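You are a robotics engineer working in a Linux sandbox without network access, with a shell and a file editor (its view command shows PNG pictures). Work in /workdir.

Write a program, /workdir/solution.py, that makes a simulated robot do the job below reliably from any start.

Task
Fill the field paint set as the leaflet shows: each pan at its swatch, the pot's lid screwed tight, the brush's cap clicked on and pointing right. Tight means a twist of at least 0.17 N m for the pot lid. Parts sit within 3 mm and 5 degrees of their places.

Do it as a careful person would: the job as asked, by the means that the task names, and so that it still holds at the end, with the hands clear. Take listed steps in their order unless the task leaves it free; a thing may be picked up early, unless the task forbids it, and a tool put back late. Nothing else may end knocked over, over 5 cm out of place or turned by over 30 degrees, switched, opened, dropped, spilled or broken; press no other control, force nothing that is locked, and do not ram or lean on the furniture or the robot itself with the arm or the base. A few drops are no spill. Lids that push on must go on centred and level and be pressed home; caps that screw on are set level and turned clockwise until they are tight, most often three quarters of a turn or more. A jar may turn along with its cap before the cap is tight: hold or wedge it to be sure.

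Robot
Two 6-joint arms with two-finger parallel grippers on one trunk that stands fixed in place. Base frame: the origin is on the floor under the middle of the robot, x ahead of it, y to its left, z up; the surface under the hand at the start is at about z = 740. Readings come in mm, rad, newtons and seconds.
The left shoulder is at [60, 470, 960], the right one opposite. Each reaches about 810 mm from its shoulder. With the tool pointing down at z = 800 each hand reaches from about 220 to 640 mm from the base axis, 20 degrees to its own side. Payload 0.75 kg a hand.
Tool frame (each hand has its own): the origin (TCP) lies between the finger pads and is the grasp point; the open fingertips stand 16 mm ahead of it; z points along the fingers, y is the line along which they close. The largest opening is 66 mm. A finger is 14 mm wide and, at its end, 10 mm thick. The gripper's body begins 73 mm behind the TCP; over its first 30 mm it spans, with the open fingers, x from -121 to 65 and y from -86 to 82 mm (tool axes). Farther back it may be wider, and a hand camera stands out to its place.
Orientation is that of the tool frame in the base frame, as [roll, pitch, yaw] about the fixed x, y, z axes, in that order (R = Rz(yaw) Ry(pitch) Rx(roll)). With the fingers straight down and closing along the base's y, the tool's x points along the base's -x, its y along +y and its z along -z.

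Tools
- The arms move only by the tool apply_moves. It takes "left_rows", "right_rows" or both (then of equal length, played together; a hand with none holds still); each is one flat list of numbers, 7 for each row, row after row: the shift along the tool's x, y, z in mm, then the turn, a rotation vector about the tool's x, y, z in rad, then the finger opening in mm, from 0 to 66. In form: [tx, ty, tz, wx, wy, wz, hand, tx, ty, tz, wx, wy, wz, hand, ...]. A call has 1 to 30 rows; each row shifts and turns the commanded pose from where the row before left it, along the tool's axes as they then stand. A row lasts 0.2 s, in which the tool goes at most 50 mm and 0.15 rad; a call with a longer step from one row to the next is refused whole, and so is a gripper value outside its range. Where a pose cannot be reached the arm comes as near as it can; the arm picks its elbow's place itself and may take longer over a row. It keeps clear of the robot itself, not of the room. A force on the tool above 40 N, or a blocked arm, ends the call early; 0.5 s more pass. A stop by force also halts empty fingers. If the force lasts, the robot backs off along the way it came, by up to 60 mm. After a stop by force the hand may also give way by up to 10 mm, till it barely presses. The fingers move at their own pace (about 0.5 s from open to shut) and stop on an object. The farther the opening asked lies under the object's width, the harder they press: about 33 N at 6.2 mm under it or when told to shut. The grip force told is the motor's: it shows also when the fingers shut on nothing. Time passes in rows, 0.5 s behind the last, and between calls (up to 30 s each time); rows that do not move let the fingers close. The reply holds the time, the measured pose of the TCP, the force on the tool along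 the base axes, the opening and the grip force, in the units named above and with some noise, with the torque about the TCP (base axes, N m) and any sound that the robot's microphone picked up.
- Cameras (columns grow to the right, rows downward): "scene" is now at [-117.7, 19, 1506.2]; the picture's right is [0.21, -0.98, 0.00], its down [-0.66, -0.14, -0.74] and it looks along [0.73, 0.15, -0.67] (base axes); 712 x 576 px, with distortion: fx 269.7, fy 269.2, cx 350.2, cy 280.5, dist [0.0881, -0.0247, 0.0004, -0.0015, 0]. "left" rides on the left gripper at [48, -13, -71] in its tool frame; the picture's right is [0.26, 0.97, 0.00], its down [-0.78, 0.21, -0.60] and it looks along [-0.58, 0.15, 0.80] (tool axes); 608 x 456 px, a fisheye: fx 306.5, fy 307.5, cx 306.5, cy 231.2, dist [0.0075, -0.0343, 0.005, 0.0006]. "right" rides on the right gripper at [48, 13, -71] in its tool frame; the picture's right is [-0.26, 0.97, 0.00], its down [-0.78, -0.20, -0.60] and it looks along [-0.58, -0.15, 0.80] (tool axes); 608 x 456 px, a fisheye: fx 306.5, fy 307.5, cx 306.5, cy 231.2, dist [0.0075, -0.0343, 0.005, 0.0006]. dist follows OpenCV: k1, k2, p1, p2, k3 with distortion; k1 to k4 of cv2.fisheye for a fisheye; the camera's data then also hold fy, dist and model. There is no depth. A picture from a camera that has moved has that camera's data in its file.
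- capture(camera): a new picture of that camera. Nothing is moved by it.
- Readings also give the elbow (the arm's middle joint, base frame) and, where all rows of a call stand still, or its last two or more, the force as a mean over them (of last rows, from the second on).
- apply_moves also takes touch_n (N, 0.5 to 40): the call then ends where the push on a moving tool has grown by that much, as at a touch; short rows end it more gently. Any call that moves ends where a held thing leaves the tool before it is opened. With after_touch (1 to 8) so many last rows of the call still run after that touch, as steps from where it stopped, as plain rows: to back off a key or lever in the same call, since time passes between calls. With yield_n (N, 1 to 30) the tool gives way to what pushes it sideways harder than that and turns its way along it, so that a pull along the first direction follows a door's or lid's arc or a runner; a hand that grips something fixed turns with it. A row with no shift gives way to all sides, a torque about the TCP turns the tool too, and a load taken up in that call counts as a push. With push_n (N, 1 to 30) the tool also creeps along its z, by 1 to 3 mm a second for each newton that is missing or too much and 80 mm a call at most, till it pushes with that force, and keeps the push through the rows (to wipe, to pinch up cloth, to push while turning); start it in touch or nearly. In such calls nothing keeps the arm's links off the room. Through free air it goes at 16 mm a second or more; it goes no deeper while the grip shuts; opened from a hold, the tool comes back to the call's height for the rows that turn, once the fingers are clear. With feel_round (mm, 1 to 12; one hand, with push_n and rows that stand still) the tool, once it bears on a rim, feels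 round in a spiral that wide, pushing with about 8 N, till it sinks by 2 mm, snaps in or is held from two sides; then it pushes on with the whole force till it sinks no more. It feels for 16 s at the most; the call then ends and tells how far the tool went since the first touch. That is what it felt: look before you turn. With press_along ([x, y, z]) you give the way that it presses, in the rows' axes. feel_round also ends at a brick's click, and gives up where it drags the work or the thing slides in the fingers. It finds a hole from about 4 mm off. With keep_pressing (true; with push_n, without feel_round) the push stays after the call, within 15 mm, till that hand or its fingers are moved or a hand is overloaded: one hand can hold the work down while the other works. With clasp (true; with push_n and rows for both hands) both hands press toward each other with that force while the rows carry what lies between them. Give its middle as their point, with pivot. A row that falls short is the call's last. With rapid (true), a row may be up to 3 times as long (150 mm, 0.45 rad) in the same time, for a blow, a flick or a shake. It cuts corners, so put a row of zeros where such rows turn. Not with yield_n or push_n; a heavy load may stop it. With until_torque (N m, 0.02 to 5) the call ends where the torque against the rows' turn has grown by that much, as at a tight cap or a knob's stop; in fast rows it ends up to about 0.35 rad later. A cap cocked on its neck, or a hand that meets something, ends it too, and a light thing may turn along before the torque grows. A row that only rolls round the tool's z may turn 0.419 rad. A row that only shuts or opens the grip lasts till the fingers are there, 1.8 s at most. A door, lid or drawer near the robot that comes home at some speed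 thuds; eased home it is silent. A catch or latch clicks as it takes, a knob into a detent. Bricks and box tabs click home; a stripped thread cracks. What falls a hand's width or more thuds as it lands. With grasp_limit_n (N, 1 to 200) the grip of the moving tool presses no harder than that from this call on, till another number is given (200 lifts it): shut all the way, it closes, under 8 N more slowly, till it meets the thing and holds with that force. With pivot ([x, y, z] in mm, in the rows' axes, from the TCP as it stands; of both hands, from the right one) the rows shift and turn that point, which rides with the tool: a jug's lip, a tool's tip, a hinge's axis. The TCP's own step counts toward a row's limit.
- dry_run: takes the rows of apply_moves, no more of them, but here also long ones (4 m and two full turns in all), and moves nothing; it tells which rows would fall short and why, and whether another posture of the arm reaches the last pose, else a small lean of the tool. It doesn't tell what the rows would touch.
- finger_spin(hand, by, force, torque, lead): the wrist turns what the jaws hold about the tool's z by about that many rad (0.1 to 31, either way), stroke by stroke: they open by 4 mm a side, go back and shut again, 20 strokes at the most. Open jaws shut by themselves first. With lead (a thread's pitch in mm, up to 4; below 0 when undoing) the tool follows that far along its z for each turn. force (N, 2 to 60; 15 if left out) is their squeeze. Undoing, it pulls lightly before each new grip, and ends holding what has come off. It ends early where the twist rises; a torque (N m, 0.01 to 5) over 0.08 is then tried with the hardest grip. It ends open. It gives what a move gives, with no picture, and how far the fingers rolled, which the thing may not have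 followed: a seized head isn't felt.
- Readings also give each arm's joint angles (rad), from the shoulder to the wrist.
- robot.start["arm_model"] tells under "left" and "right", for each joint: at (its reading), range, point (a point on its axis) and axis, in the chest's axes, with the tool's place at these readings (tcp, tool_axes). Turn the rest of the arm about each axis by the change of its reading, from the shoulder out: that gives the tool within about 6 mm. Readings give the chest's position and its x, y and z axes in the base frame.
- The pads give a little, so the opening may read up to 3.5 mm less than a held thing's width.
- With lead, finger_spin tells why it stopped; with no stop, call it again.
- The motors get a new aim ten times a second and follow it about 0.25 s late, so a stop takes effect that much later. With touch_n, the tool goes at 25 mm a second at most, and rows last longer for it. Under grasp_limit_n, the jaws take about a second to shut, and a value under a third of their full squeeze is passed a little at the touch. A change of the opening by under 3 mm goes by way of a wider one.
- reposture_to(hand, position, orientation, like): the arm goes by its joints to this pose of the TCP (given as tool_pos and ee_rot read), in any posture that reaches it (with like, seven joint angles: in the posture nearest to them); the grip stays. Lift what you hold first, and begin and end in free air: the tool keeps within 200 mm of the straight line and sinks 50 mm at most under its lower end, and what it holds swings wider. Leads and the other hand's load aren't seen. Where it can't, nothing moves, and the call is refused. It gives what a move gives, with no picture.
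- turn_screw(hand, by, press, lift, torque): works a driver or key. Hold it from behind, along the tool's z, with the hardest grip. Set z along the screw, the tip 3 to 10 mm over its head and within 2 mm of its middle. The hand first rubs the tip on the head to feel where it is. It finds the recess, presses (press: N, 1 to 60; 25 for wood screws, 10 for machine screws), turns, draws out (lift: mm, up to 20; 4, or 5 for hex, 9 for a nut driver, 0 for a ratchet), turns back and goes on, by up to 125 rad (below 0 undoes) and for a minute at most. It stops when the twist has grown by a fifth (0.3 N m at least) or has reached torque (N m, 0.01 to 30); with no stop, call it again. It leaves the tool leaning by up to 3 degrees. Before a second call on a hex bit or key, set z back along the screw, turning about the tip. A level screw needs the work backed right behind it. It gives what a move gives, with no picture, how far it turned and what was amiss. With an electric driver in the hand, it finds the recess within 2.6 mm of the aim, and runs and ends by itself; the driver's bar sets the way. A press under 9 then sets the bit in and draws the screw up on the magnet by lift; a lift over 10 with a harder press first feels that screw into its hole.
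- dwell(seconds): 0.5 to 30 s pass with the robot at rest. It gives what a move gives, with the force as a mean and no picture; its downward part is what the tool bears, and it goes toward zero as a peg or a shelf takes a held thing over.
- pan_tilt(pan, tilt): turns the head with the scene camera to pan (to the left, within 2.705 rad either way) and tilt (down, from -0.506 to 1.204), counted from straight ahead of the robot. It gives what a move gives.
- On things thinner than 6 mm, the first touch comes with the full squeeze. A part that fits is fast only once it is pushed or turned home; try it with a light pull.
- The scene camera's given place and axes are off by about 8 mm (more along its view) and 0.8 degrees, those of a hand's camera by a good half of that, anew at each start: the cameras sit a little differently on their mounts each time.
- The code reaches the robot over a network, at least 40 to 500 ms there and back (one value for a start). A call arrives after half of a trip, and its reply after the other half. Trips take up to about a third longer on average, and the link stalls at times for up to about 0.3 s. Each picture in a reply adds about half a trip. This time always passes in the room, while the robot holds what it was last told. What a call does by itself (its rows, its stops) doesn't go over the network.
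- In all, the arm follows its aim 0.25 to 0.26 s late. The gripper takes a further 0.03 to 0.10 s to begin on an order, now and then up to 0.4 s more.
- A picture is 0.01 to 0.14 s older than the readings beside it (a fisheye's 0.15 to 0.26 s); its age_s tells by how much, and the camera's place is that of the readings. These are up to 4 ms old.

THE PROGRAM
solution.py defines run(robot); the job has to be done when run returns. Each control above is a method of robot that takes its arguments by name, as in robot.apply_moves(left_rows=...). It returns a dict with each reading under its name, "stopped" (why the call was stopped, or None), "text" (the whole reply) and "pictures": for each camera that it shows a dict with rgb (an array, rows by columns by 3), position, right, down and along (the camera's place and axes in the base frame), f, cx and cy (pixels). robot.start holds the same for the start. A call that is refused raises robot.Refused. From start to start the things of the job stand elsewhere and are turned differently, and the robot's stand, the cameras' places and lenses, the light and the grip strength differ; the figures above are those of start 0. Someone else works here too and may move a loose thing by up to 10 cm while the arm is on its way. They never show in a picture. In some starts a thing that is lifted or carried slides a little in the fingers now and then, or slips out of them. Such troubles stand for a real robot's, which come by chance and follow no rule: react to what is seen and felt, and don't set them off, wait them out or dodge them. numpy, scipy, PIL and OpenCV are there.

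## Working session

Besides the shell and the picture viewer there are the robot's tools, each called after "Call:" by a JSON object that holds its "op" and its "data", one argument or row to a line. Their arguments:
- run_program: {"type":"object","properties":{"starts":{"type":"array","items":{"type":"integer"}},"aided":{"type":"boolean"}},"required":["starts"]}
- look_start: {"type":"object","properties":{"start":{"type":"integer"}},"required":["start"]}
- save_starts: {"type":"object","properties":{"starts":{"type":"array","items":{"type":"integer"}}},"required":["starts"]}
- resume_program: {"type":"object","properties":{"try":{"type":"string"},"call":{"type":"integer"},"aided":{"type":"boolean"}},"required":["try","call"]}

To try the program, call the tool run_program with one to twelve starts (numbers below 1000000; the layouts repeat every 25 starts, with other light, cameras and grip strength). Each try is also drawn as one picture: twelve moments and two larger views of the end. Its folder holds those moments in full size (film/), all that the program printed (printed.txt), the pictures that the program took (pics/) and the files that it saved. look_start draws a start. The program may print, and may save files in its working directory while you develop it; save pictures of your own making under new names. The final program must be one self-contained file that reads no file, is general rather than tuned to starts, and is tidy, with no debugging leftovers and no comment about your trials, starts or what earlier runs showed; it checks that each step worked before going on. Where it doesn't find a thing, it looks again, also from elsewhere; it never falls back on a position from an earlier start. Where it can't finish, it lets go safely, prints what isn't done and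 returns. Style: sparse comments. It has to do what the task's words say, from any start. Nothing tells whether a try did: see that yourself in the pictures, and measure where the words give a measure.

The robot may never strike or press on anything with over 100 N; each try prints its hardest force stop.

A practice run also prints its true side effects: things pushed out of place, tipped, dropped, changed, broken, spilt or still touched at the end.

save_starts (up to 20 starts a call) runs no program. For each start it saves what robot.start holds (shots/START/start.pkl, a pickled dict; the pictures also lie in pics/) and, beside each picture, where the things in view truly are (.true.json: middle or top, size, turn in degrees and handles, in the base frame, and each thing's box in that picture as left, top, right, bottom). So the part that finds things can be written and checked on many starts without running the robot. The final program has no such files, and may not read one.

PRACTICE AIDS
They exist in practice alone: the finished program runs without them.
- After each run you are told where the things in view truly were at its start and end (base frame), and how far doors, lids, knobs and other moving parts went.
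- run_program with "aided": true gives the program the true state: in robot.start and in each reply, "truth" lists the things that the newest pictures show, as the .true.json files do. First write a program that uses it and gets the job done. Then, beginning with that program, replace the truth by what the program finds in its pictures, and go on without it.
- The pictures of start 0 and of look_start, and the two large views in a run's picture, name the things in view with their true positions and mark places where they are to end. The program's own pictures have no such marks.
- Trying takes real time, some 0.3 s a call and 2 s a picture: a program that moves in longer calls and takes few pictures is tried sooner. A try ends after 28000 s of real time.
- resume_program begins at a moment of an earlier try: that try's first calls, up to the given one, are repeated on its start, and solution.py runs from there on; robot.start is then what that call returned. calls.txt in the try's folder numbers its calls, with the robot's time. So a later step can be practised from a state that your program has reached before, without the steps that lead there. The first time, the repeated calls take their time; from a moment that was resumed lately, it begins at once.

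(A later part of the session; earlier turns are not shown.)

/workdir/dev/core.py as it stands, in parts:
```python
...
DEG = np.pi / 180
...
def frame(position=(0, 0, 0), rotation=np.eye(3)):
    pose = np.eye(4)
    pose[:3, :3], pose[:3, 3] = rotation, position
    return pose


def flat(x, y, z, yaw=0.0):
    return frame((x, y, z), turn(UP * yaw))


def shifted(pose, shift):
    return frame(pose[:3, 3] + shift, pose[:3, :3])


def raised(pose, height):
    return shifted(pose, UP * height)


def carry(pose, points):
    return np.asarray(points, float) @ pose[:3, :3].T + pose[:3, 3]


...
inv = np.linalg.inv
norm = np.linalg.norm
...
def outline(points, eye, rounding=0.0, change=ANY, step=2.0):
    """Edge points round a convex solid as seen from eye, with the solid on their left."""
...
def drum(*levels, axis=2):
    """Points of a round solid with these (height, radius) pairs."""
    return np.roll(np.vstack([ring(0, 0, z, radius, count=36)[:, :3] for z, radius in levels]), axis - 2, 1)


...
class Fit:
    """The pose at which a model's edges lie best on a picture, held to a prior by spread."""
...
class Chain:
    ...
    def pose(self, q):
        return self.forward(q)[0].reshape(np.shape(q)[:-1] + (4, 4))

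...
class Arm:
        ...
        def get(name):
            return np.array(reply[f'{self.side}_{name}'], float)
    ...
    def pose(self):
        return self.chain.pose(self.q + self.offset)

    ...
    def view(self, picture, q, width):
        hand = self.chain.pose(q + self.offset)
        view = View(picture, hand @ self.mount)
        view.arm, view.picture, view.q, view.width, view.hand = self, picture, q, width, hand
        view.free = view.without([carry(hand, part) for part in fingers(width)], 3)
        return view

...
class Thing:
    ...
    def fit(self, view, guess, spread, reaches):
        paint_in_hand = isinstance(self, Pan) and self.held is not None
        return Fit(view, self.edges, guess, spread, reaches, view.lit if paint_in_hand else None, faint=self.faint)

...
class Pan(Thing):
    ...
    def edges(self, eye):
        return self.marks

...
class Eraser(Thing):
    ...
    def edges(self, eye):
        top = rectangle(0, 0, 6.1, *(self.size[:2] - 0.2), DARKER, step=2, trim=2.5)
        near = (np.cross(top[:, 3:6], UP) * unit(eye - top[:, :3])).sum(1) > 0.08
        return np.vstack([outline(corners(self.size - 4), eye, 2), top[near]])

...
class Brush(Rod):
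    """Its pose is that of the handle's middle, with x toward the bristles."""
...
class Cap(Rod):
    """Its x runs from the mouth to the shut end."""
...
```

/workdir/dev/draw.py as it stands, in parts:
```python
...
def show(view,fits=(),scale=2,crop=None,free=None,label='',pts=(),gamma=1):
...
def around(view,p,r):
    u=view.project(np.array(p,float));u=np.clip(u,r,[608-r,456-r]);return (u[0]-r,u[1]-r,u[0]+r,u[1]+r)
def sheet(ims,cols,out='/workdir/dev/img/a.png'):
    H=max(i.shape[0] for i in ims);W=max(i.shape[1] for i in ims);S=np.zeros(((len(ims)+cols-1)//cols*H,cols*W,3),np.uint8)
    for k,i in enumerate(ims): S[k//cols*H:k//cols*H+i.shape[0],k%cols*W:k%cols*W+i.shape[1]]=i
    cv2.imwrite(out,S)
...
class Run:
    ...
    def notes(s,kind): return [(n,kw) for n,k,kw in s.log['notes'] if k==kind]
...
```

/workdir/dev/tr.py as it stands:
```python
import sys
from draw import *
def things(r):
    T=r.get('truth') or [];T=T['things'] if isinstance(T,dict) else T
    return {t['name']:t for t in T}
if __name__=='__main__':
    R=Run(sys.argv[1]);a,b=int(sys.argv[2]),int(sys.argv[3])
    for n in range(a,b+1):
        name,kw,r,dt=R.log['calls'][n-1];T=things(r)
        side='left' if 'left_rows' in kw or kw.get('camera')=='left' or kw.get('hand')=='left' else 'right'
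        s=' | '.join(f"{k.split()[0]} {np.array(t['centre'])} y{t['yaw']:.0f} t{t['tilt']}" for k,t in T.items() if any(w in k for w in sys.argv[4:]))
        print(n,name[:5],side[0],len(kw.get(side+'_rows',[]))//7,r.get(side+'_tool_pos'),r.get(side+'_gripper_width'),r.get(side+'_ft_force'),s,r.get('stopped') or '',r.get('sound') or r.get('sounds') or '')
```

```bash
cd /workdir/runs; awk '/== lid$/,/== cap$/' 016_start8/log.txt | grep -v "spot\|plan\|joints allow\|    base" | cut -c1-200; awk '/== pot$/,/== cap$/' 016_start4/log.txt | grep -v "spot\|joints allow\|    base"| cut -c1-200
```

```text
 56  196s == lid
 60  208s     at grip [-0.98  0.33  0.19] -0.18 [1.8 0.5 1.4]
 61  209s     width 42.70 44.50
 63  214s     held [-0.1  -0.08 -0.36] [ 0.02 -0.24 -0.01] 1.00 0.72 63
 65  219s     held [-0.01  0.04 -0.13] [ 0.01 -0.13  0.  ] 0.86 0.71 65
 66  221s     aim [-0.19  2.07  0.52] [0.45 0.08 0.06]
 67  223s     aim [0.77 0.02 0.68] [-0.03 -0.26 -0.11]
 67  223s     aimed [-0.01  0.76 12.69] q5 0.12 w 42.7 [1.6 0.3 1.6] [-0.1   0.05 -0.02] pot [312.0, -136.0, 784.0] y7 t0 | lid [312.0, -136.0, 812.0] y1 t1 
 68  226s     down [-0.31  0.94  5.26] q5 0.11 w 42.7 [-1.2 -2.7  7.2] [ 0.02 -0.03 -0.03] pot [313.0, -136.0, 784.0] y7 t0 | lid [312.0, -136.0, 805.0] y1 t0 
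 69  229s     held [ 0.04 -0.02 -0.08] [ 0.04 -0.1   0.  ] 0.80 0.71 69
 70  231s     press [-0.35  0.99  5.34] q5 0.11 w 42.7 [-0.8 -1.5  8.7] [0.01 0.05 0.02] pot [312.0, -136.0, 784.0] y7 t0 | lid [312.0, -136.0, 805.0] y1 t0 
 71  234s     roll 10 [-0.2   1.38  4.73] q5 1.00 w 42.7 [-1.8 -4.1 14.3] [-0.11  0.09  0.03] pot [312.0, -135.0, 784.0] y6 t0 | lid [313.0, -135.0, 804.0] y-50 t0 
 72  237s     roll 10 [0.47 1.2  4.53] q5 1.90 w 42.7 [-0.6 -4.4 10.2] [-0.18  0.04  0.09] pot [313.0, -135.0, 784.0] y5 t1 | lid [313.0, -135.0, 804.0] y-101 t1 
 73  242s     roll 10 [0.16 0.58 4.23] q5 2.80 w 42.7 [-2.4 -3.2 12. ] [-0.11  0.04  0.03] pot [313.0, -135.0, 784.0] y4 t1 | lid [313.0, -134.0, 804.0] y-153 t1 
 74  245s     held [-0.38  0.03  0.68] [ 0.98 -3.56 -0.16] 0.81 0.73 74
 76  249s     back [ 0.92  0.16 -0.28] q5 -2.84 w 54.9 [ 0.4 -1.3  0.7] [-0.04 -0.03  0.02] pot [312.0, -136.0, 784.0] y4 t0 | lid [312.0, -136.0, 804.0] y-153 t0 
 77  250s     shut [ 0.91  0.06 -0.48] q5 -2.85 w 42.5 [0.3  0.34 0.78] [-0.05  0.05 -0.03] pot [313.0, -136.0, 784.0] y4 t0 | lid [312.0, -136.0, 804.0] y-153 t0 
 78  256s     roll 10 [ 0.03  0.65 -1.26] q5 -1.96 w 42.5 [-1.8 -1.   8. ] [-0.04  0.05  0.05] pot [313.0, -135.0, 784.0] y-5 t0 | lid [313.0, -135.0, 803.0] y156 t0 
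 79  260s     roll 10 [-0.06  0.51 -1.65] q5 -1.06 w 42.5 [-3.  -2.4 11.2] [-0.07  0.05  0.01] pot [313.0, -135.0, 784.0] y-7 t0 | lid [313.0, -135.0, 803.0] y105 t0 
 80  263s     roll 10 [-0.31  0.32 -1.77] q5 -0.16 w 42.5 [-3.4 -2.8 11.3] [-0.09  0.04  0.04] pot [313.0, -135.0, 784.0] y-8 t0 | lid [313.0, -135.0, 802.0] y53 t0 
 81  267s     roll 10 [-0.48  0.47 -2.26] q5 0.74 w 42.5 [-1.8 -2.3 12.2] [-0.14  0.11  0.08] pot [313.0, -135.0, 784.0] y-9 t0 | lid [313.0, -135.0, 802.0] y1 t0 
 82  270s     roll 10 [-0.54  0.26 -2.77] q5 1.64 w 42.5 [-3.8 -6.7 11.3] [-0.07  0.02  0.06] pot [313.0, -135.0, 784.0] y-10 t0 | lid [313.0, -135.0, 801.0] y-50 t0 
 83  275s     roll 10 [-0.55  0.48 -3.18] q5 2.55 w 42.5 [-3.6 -4.7 12.1] [-0.12  0.18  0.05] pot [313.0, -135.0, 784.0] y-11 t0 | lid [313.0, -135.0, 801.0] y-102 t0 
 84  277s     roll 10 [-0.54  0.64 -3.47] q5 2.85 w 42.5 [-2.7 -3.6 14.2] [-0.25  0.17  0.  ] pot [313.0, -135.0, 784.0] y-11 t0 | lid [313.0, -135.0, 801.0] y-119 t0 
 85  279s     held [-1.09 -0.02 -4.94] [-0.28  1.67 -0.11] 0.85 0.67 85
 87  283s     back [ 0.99 -0.43 -4.24] q5 -2.85 w 54.6 [1.3 0.9 1.1] [-0.05  0.03 -0.01] pot [313.0, -135.0, 784.0] y-12 t0 | lid [313.0, -135.0, 801.0] y-119 t0 
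 88  285s     shut [ 1.31 -0.43 -4.45] q5 -2.84 w 42.1 [0.62 0.75 0.75] [-0.03  0.06  0.  ] pot [313.0, -136.0, 784.0] y-12 t0 | lid [313.0, -136.0, 801.0] y-119 t0 
 89  289s     roll 28 [-1.18  1.23 -6.94] q5 -1.96 w 42.5 [-12.8 -14.   29.5] [-0.17 -0.06  0.05] pot [313.0, -135.0, 784.0] y-17 t1 | lid [314.0, -134.0, 800.0] y-170 t1 
 90  295s STOPPED apply_moves stopped in row 7 (right hand): the torque grew by the amount asked; the commanded pose is now the measured one
 90  295s     roll 28 [-1.73  0.76 -8.03] q5 -1.26 w 42.2 [-2.3 -3.5  5.8] [ 0.11 -0.04 -0.06] pot [313.0, -134.0, 784.0] y-29 t1 | lid [313.0, -134.0, 800.0] y151 t1 stopped in row 7 (right hand): th
 94  301s   sits lid [0.24 0.9  0.21] [ 0.63 -0.52  0.81] 0.76 1.00 94
 94  301s == lid True lid [441.0, -278.0, 757.0] y2 t0 lid [313.0, -135.0, 800.0] y151 t0
 94  301s == brush
 94  301s   seek brush
101  319s     at grip [0.65 1.09 0.34] -0.43 [-0.4 -0.4  0.5]
102  321s     width 10.80 11.40
104  327s     held [-0.15 -0.02 -0.09] [0.06 0.14 0.42] 0.88 0.53 104
106  334s     held [-0.11 -0.01 -0.02] [ 0.   -0.01  0.03] 0.80 0.53 106
107  336s     aim [ 1.45  2.13 -0.82] [0.54 0.02 0.32]
108  338s     aim [-0.7   1.05 -2.32] [0.25 0.25 0.  ]
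109  340s     lay [ 20.11 -71.15   4.96] [-0.14  0.02 -0.1 ]
113  346s   sits brush [-2.09 -0.78  1.12] [ 0.08 -1.85  0.67] 0.39 1.00 113
113  346s == brush False brush [270.0, -102.0, 770.0] y-180 t90 | cap [322.0, 164.0, 765.0] y-90 t90 brush [328.0, 99.0, 765.0] y-90 t90 | cap [322.0, 164.0, 765.0] y-90 t90
113  346s == cap
 40  149s == pot
 40  156s   plan pot right 2.16 lean 0.00 skew 0.00 None
 42  179s   plan pot right 1.72 lean 0.00 skew 0.00 None
 44  193s   plan pot right 0.39 lean 0.00 skew 0.00 None
 48  202s     aim [ 0.84  0.84 -0.24] [-0.01 -0.22 -0.08]
 48  202s     at grip [-1.19 -0.06  0.25] -0.24 [-2.9 -1.3  0.8]
 49  202s     width 37.80 42.00
 51  207s     held [-0.1   0.04 -0.25] [-0.    0.29  0.01] 0.81 0.75 51
 53  212s     held [ 0.09  0.07 -0.13] [-0.02  0.14  0.02] 0.94 0.75 53
 54  215s     aim [ 0.96 -0.39 -0.03] [ 0.19  0.24 -0.21]
 55  217s     dip [1.5  0.52 2.22] [1.  0.8 1.6] 19.10
 56  219s     dip [0.23 0.37 4.69] [-2.8 -2.9  0.6] 16.64
 60  225s   sits pot [-0.03  0.21  0.56] [ 0.14 -0.27  0.04] 0.98 1.00 60
 60  225s == pot True pot [350.0, -279.0, 771.0] y-38 t0 | lid [451.0, -240.0, 757.0] y-88 t0 pot [372.0, -10.0, 784.0] y-61 t0 | lid [451.0, -240.0, 757.0] y-88 t0
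 60  225s == lid
 60  226s   plan lid right 3.23 lean 0.00 skew 0.00 None
 62  233s   plan lid right 0.75 lean 0.00 skew 0.00 None
 64  236s     at grip [-0.66  0.6   1.01] -1.00 [ 1.2 -0.2  1.1]
 65  237s     width 42.40 44.50
 67  243s     held [ 0.79 -0.07 -0.57] [ 0.31 -0.98  0.16] 1.00 0.70 67
 69  251s     held [-0.03  0.01  0.01] [ 0.01  0.01 -0.  ] 0.85 0.70 69
 70  254s     aim [-0.28  0.29  1.49] [ 0.03 -0.02 -0.  ]
 70  254s     aimed [ 0.3   0.27 13.49] q5 0.90 w 42.4 [-2.1 -4.1  1. ] [-0.07  0.    0.01] pot [372.0, -10.0, 784.0] y-61 t0 | lid [371.0, -10.0, 813.0] y-106 t1 
 71  257s     down [ 0.86 -0.78  5.65] q5 0.90 w 42.4 [-0.1 -1.2  6.6] [-0.12 -0.02  0.01] pot [372.0, -9.0, 784.0] y-60 t1 | lid [372.0, -9.0, 805.0] y-106 t1 
 72  259s     held [0.   0.01 0.01] [ 0.   -0.02  0.  ] 0.73 0.70 72
 73  262s     press [ 0.98 -1.    5.45] q5 0.90 w 42.4 [-1.29 -2.49  7.81] [-0.28  0.06  0.03] pot [372.0, -9.0, 784.0] y-60 t1 | lid [372.0, -9.0, 805.0] y-106 t1 
 74  266s     roll 10 [ 0.92 -1.13  4.86] q5 1.79 w 42.4 [-5.  -8.2  9. ] [-0.12  0.02  0.08] pot [372.0, -9.0, 784.0] y-61 t1 | lid [373.0, -9.0, 804.0] y-157 t1 
 75  269s     roll 10 [ 1.32 -1.26  4.35] q5 2.70 w 42.4 [-2.  -1.8 13.1] [-0.21  0.21  0.06] pot [373.0, -8.0, 784.0] y-62 t1 | lid [373.0, -8.0, 804.0] y151 t1 
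 76  272s     held [0.02 0.01 0.01] [ 0.03 -0.03 -0.  ] 0.49 0.70 76
 76  272s   TROUBLE the lid was not made out in the hand
 77  277s   set down lid [ 385.74 -256.03  757.  ] 45.00
 79  287s STOPPED apply_moves stopped in row 7 (right hand): the force on the tool passed its limit at 40 N (the readings are from after the stop); the commanded pose is now the measured one
 79  287s   recover the right arm was stopped: stopped in row 7 (right hand): the force on the tool passed its limit at 40 N (the readings are from after the stop); the commanded pose is now the measu
 81  289s == lid False lid [451.0, -240.0, 757.0] y-88 t0 lid [392.0, -245.0, 791.0] y-64 t0
 81  289s   seek lid
114  360s   TROUBLE the lid was not found
114  360s == lid False lid [392.0, -245.0, 791.0] y-64 t0 lid [392.0, -245.0, 791.0] y-64 t0
114  360s   seek lid
117  370s   plan lid right 2.36 lean 0.00 skew 0.00 None
119  376s   seek lid
121  382s   plan lid right 2.35 lean 0.00 skew 0.00 None
123  388s   seek lid
156  461s   TROUBLE the lid was not found
156  461s == lid False lid [392.0, -245.0, 791.0] y-64 t0 lid [392.0, -245.0, 791.0] y-64 t0
156  461s == brush
156  461s   plan brush left 10.92 lean 24.00 skew 0.00 None
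159  469s   plan brush left 8.04 lean 24.00 skew 0.00 None
161  471s     at grip [ 0.12  0.22 -0.81] 0.69 [ 0.9 -1.3  1.8]
162  472s     width 10.60 11.40
164  477s     held [-3.94  0.06  2.89] [-0.32  4.81 -0.97] 0.76 0.54 164
166  484s     held [ 0.    0.15 -0.07] [-0.11 -0.11 -0.2 ] 0.78 0.55 166
167  488s     aim [-0.41 -0.35  0.93] [-0.07  0.18 -0.02]
168  490s     lay [ 20.23 -70.43   4.68] [0.08 0.16 0.06]
172  497s   sits brush [2.15 0.95 0.46] [ 0.07 -0.38  0.06] 0.79 0.82 172
172  497s == brush False brush [416.0, -35.0, 770.0] y4 t90 | cap [354.0, 182.0, 765.0] y-88 t90 brush [362.0, 117.0, 765.0] y-88 t90 | cap [354.0, 182.0, 765.0] y-88 t90
172  497s == cap
```

View /workdir/runs/016_start3/film.png

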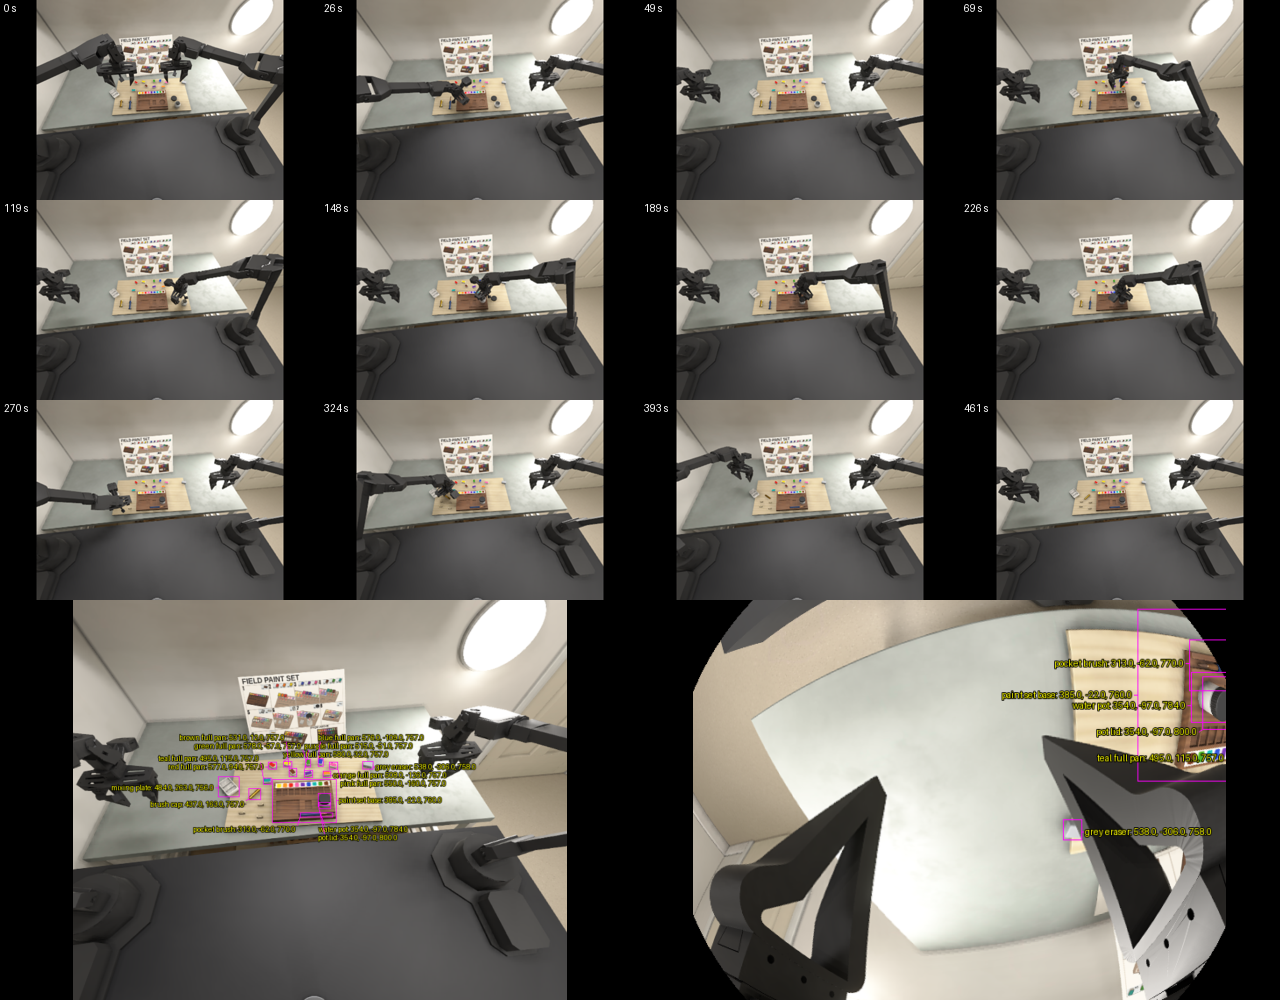

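```bash
cd /workdir/dev; cat > v10.py <<'EOF'
from tr import *
def truepose(R,n,th,name):
    t=things(R.log['calls'][n-1][2]).get(name);return t
ims=[]
R=Run('016_start3')
for n,z in ((115,765),(127,757),(129,757),(131,757),(141,757),(143,757)):
    v=R.view(n);t=things(R.log['calls'][n-1][2])['brush cap'];c=Cap()
    print(n,t)
    yaw={115:-3,}.get(n,44.8)*DEG
    for dz in (0,):
        g=flat(t['centre'][0]-2,t['centre'][1]-1,z-.3,yaw)
        f=max((c.fit(v,shifted(g,(dx,dy,0)),(5,5,.3,.008,.008,.15),(7,5,3,2,2)) for dx in(-3,0,3) for dy in (-3,0,3)),key=lambda f:f.quality)
        print(f.pose[:3,3],f.share,f.quality)
    ims.append(show(v,[f],scale=3,crop=around(v,g[:3,3],100),label=str(n),gamma=.9))
for nm,n in (('016_start3',111),('016_start8',113),('016_start4',172)):
    R=Run(nm);v=R.view(n);kw=[k for m,k in R.notes('sits') if m==n][0];b=Brush()
    f=b.fit(v,raised(kw['prior'],1),(3,1,1,.02,.02,.04),(6,4,3,2,2));print((inv(kw['prior'])@f.pose)[:3,3],f.share)
    ims.append(show(v,[f],scale=2,crop=around(v,carry(kw['prior'],(20,0,0)),150),label=str(n),gamma=.7))
sheet(ims,3)
EOF
export OMP_NUM_THREADS=1; python3 v10.py
```

```text
115 {'name': 'brush cap', 'centre': [376.0, 202.0, 765.0], 'size': [12.0, 12.0, 54.0], 'yaw': -92.0, 'tilt': 90, 'foot_top_z': [758.0, 772.0]}
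[375.67 201.14 764.71] 0.925531914893617 0.8190937670903088
127 {'name': 'brush cap', 'centre': [435.0, 161.0, 757.0], 'size': [12.0, 12.0, 54.0], 'yaw': -45.0, 'tilt': 90, 'foot_top_z': [749.0, 764.0]}
[434.29 160.52 756.96] 0.9787234042553191 0.8248377376533089
129 {'name': 'brush cap', 'centre': [435.0, 161.0, 757.0], 'size': [12.0, 12.0, 54.0], 'yaw': -45.0, 'tilt': 90, 'foot_top_z': [749.0, 764.0]}
[434.21 160.23 756.72] 0.9787234042553191 0.8078774201681177
131 {'name': 'brush cap', 'centre': [435.0, 161.0, 757.0], 'size': [12.0, 12.0, 54.0], 'yaw': -45.0, 'tilt': 90, 'foot_top_z': [749.0, 764.0]}
[433.53 159.63 756.81] 0.978494623655914 0.767722489577285
141 {'name': 'brush cap', 'centre': [437.0, 158.0, 757.0], 'size': [12.0, 12.0, 54.0], 'yaw': -45.0, 'tilt': 90, 'foot_top_z': [749.0, 766.0]}
[437.2  157.81 756.78] 0.9680851063829787 0.8246119973982321
143 {'name': 'brush cap', 'centre': [437.0, 158.0, 757.0], 'size': [12.0, 12.0, 54.0], 'yaw': -45.0, 'tilt': 90, 'foot_top_z': [749.0, 766.0]}
[436.8  157.99 756.97] 0.9787234042553191 0.7259242367892725
[-2.75 -0.92  5.2 ] 0.35772357723577236
[-2.46 -0.82  3.03] 0.3333333333333333
[2.59 1.07 1.32] 0.7272727272727273
```

View /workdir/dev/img/a.png

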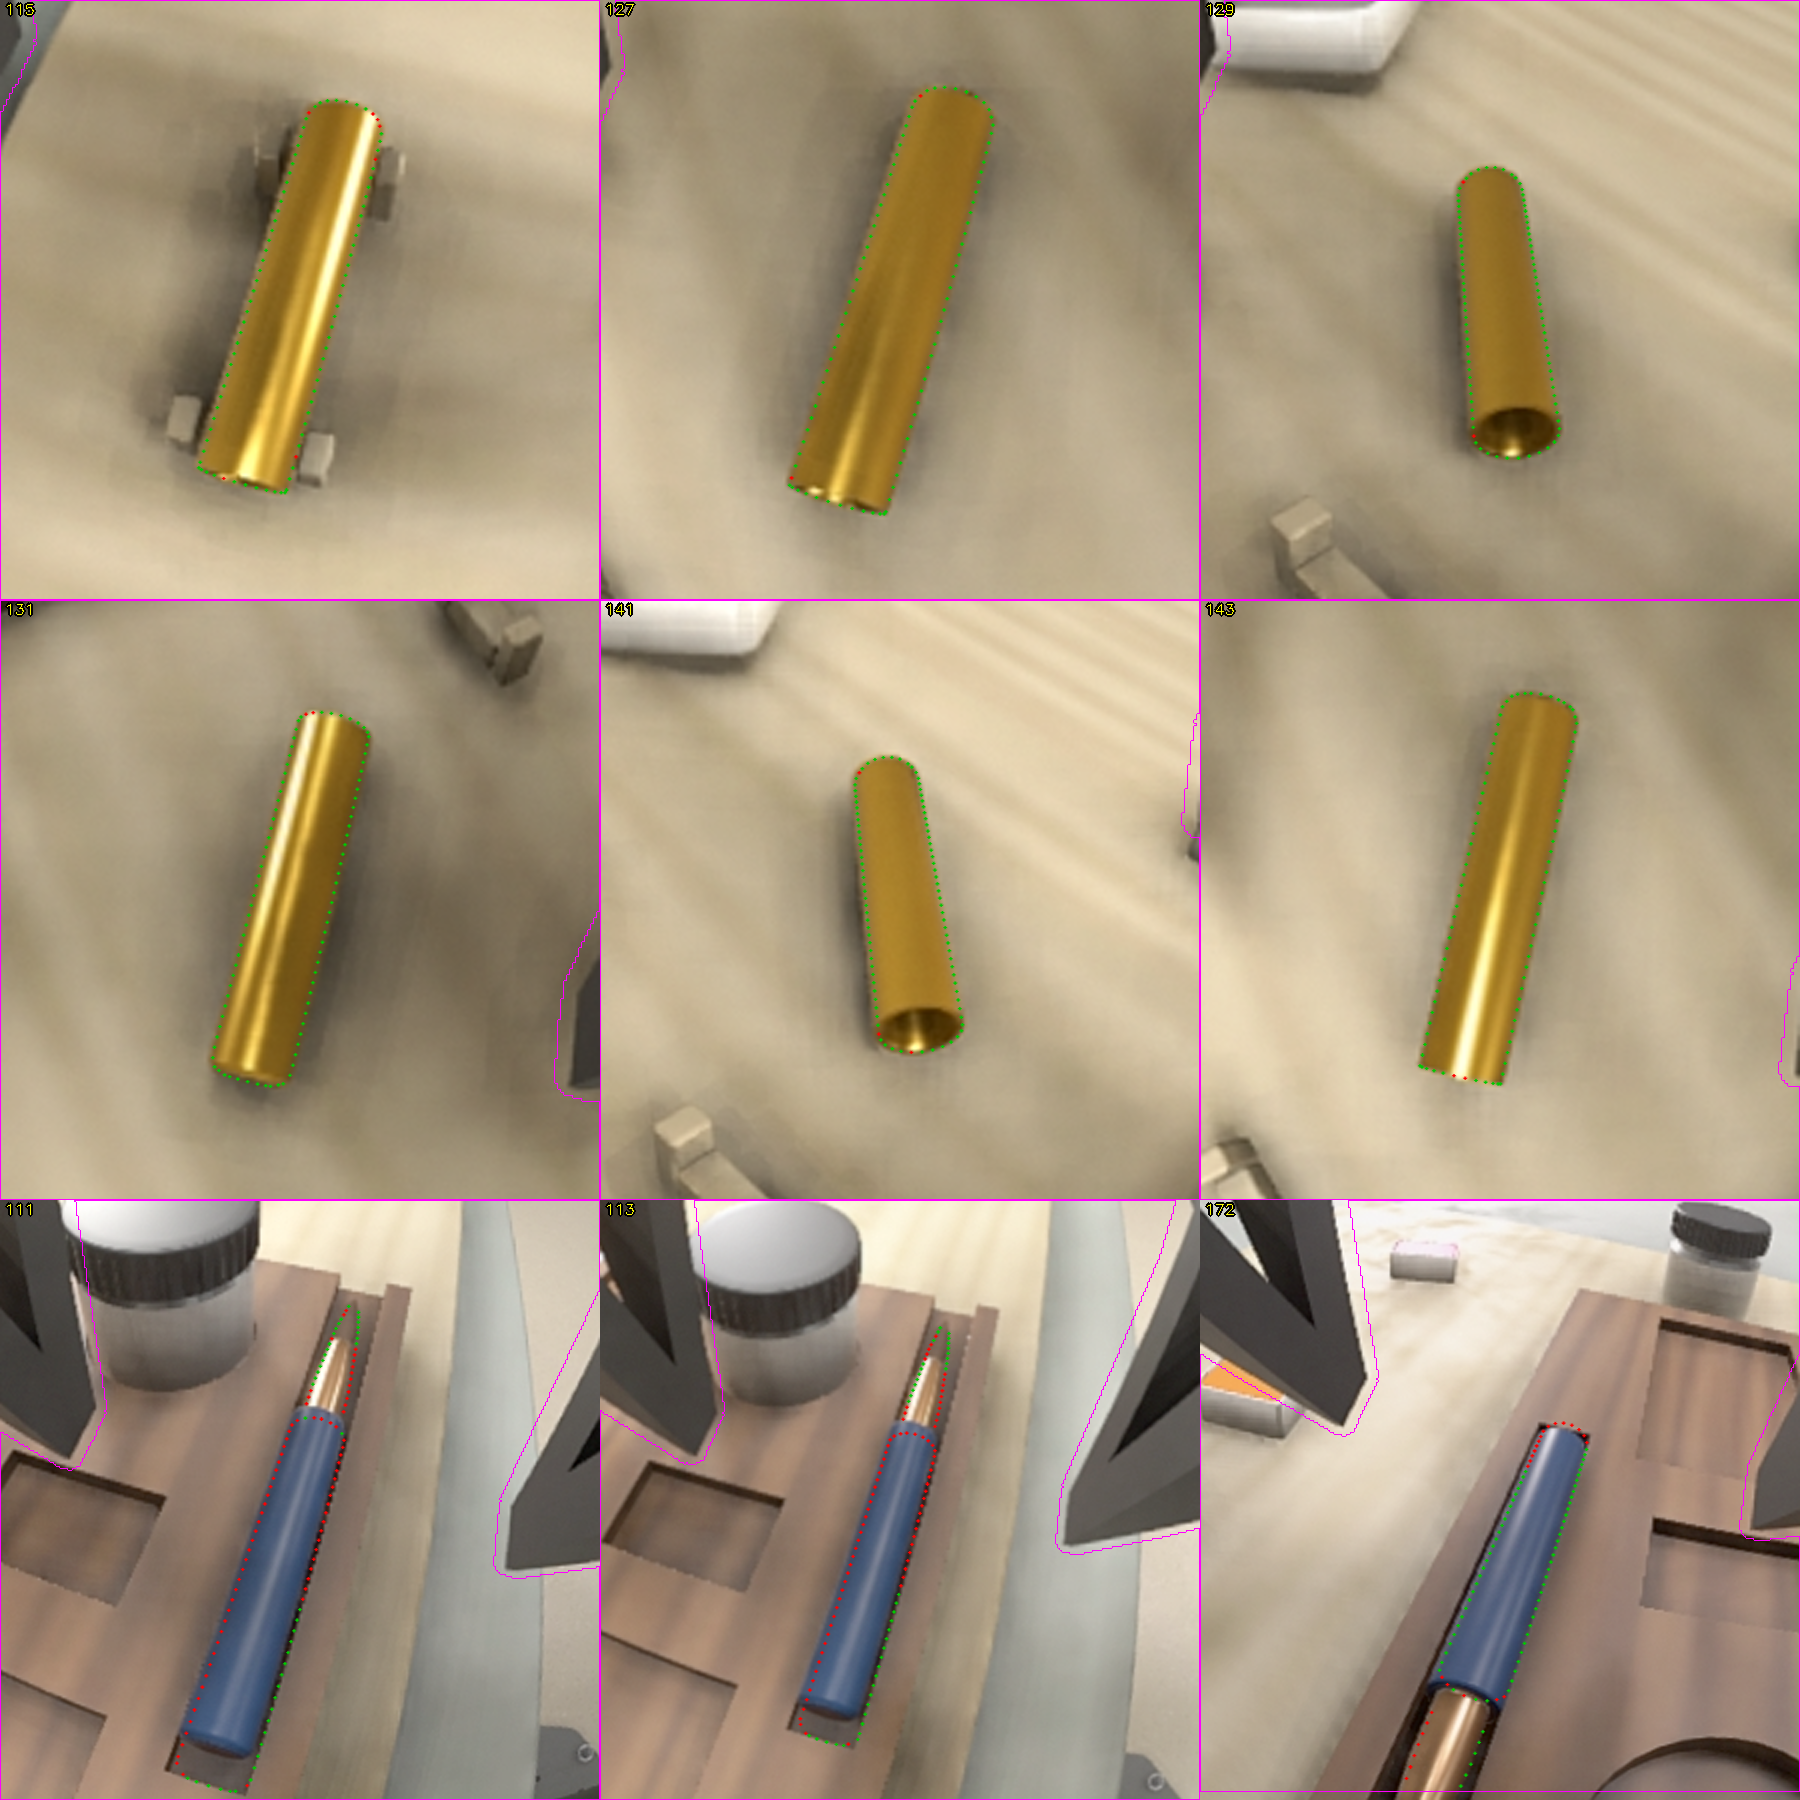

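```bash
cd /workdir/dev; cat > t12.py <<'EOF'
from tr import *
import sys
def stats(v,th,g,edges,ends):
    f=max((Fit(v,edges,shifted(g,(dx,dy,0)),(5,5,.2,.004,.004,.15),(7,5,3,2,2)) for dx in(-4,0,4) for dy in (-4,0,4)),key=lambda f:f.quality)
    P=carry(f.pose,f.edges[:,:3]);mm=f.miss*norm(P-v.eye,axis=1)/306
    side=np.abs(f.edges[:,3])>.95;end=np.abs(f.edges[:,3])<.6;ok=np.abs(f.miss)<1.8
    h=np.abs(f.edges[:,0])<ends+2
    return f,'d%.0f share %.2f q %.2f side %.2f end %.2f (%d)'%(norm(g[:3,3]-v.eye),f.share,f.quality,np.mean(mm[side&ok&h]),np.mean(mm[end&ok&h]),(end&ok&h).sum())
cap=drum((-27, 5.9), (25, 5.9), (26.4, 5.1), (27, 3.6), axis=0)
handle=drum((-35, 4.3), (-33.3, 5.9), (34.4, 5.9), (35, 5.3), axis=0)
ims=[]
for nm in ('016_start3','016_start8','016_start4','015_start3','015_start8'):
    R=Run(nm)
    for n in R.views:
        T=things(R.log['calls'][n-1][2]);v=None
        for key,solid,ch in (('brush cap',cap,(-.3,0,.7)),('pocket brush',handle,(.35,0,-.65))):
            t=T.get(key)
            if not t or t['centre'][2]>771 or t['tilt']!=90 or n<45: continue
            v=v or R.view(n)
            if norm(v.eye-t['centre'])>175 or v.width<40: continue
            if key=='brush cap': yaws=[(t['yaw']+90)*DEG,(t['yaw']-90)*DEG];off=0
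            else: yaws=[(t['yaw']+90)*DEG,(t['yaw']-90)*DEG,t['yaw']*DEG,(t['yaw']+180)*DEG];off=-23
            res=[stats(v,None,flat(t['centre'][0]-1,t['centre'][1]-1,t['centre'][2],y)@frame((off,0,0)),lambda e:outline(solid,e,0,ch,step=1.5),27 if off==0 else 35) for y in yaws]
            f,s=max(res,key=lambda r:r[0].quality)
            if f.seen>.9: print(nm,n,key,t['centre'][2],s)
EOF
export OMP_NUM_THREADS=1; timeout 500 python3 t12.py 2>&1 | grep -v Warn | awk 'NR%2==0' | head -50
```

```text
016_start3 111 pocket brush 770.0 d113 share 0.91 q 0.77 side 0.00 end -0.01 (20)
016_start3 115 brush cap 765.0 d124 share 0.68 q 0.61 side -0.22 end 0.06 (24)
016_start3 129 brush cap 757.0 d142 share 0.71 q 0.61 side -0.38 end 0.04 (24)
016_start3 141 brush cap 757.0 d144 share 0.68 q 0.60 side -0.39 end 0.00 (24)
016_start3 147 brush cap 757.0 d144 share 0.67 q 0.63 side -0.31 end -0.04 (24)
016_start3 153 brush cap 757.0 d144 share 0.67 q 0.61 side -0.39 end 0.06 (23)
016_start3 159 brush cap 757.0 d144 share 0.67 q 0.64 side -0.14 end 0.02 (24)
016_start3 165 brush cap 757.0 d145 share 0.68 q 0.62 side -0.12 end 0.11 (22)
016_start3 181 brush cap 757.0 d123 share 0.74 q 0.63 side -0.29 end -0.01 (22)
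016_start8 113 pocket brush 770.0 d134 share 0.92 q 0.73 side 0.15 end 0.15 (20)
  File "/workdir/dev/t12.py", line 23, in <module>
         ~~~~~^^^^^^^^^^^^^^^^^^^^^^^^^^^^^^^^^^^^^^^^^^^^^^^^^^^^^^^^^^^^^^^^^^^^^^^^^^^^^^^^^^^^^^^^^^^^^^^^^^^^^^^^^^^^^^^^^^^^^^^^^^^^^^^^^^^^^^^^^^^^^^^
    P=carry(f.pose,f.edges[:,:3]);mm=f.miss*norm(P-v.eye,axis=1)/306
AttributeError: 'Fit' object has no attribute 'edges'
```

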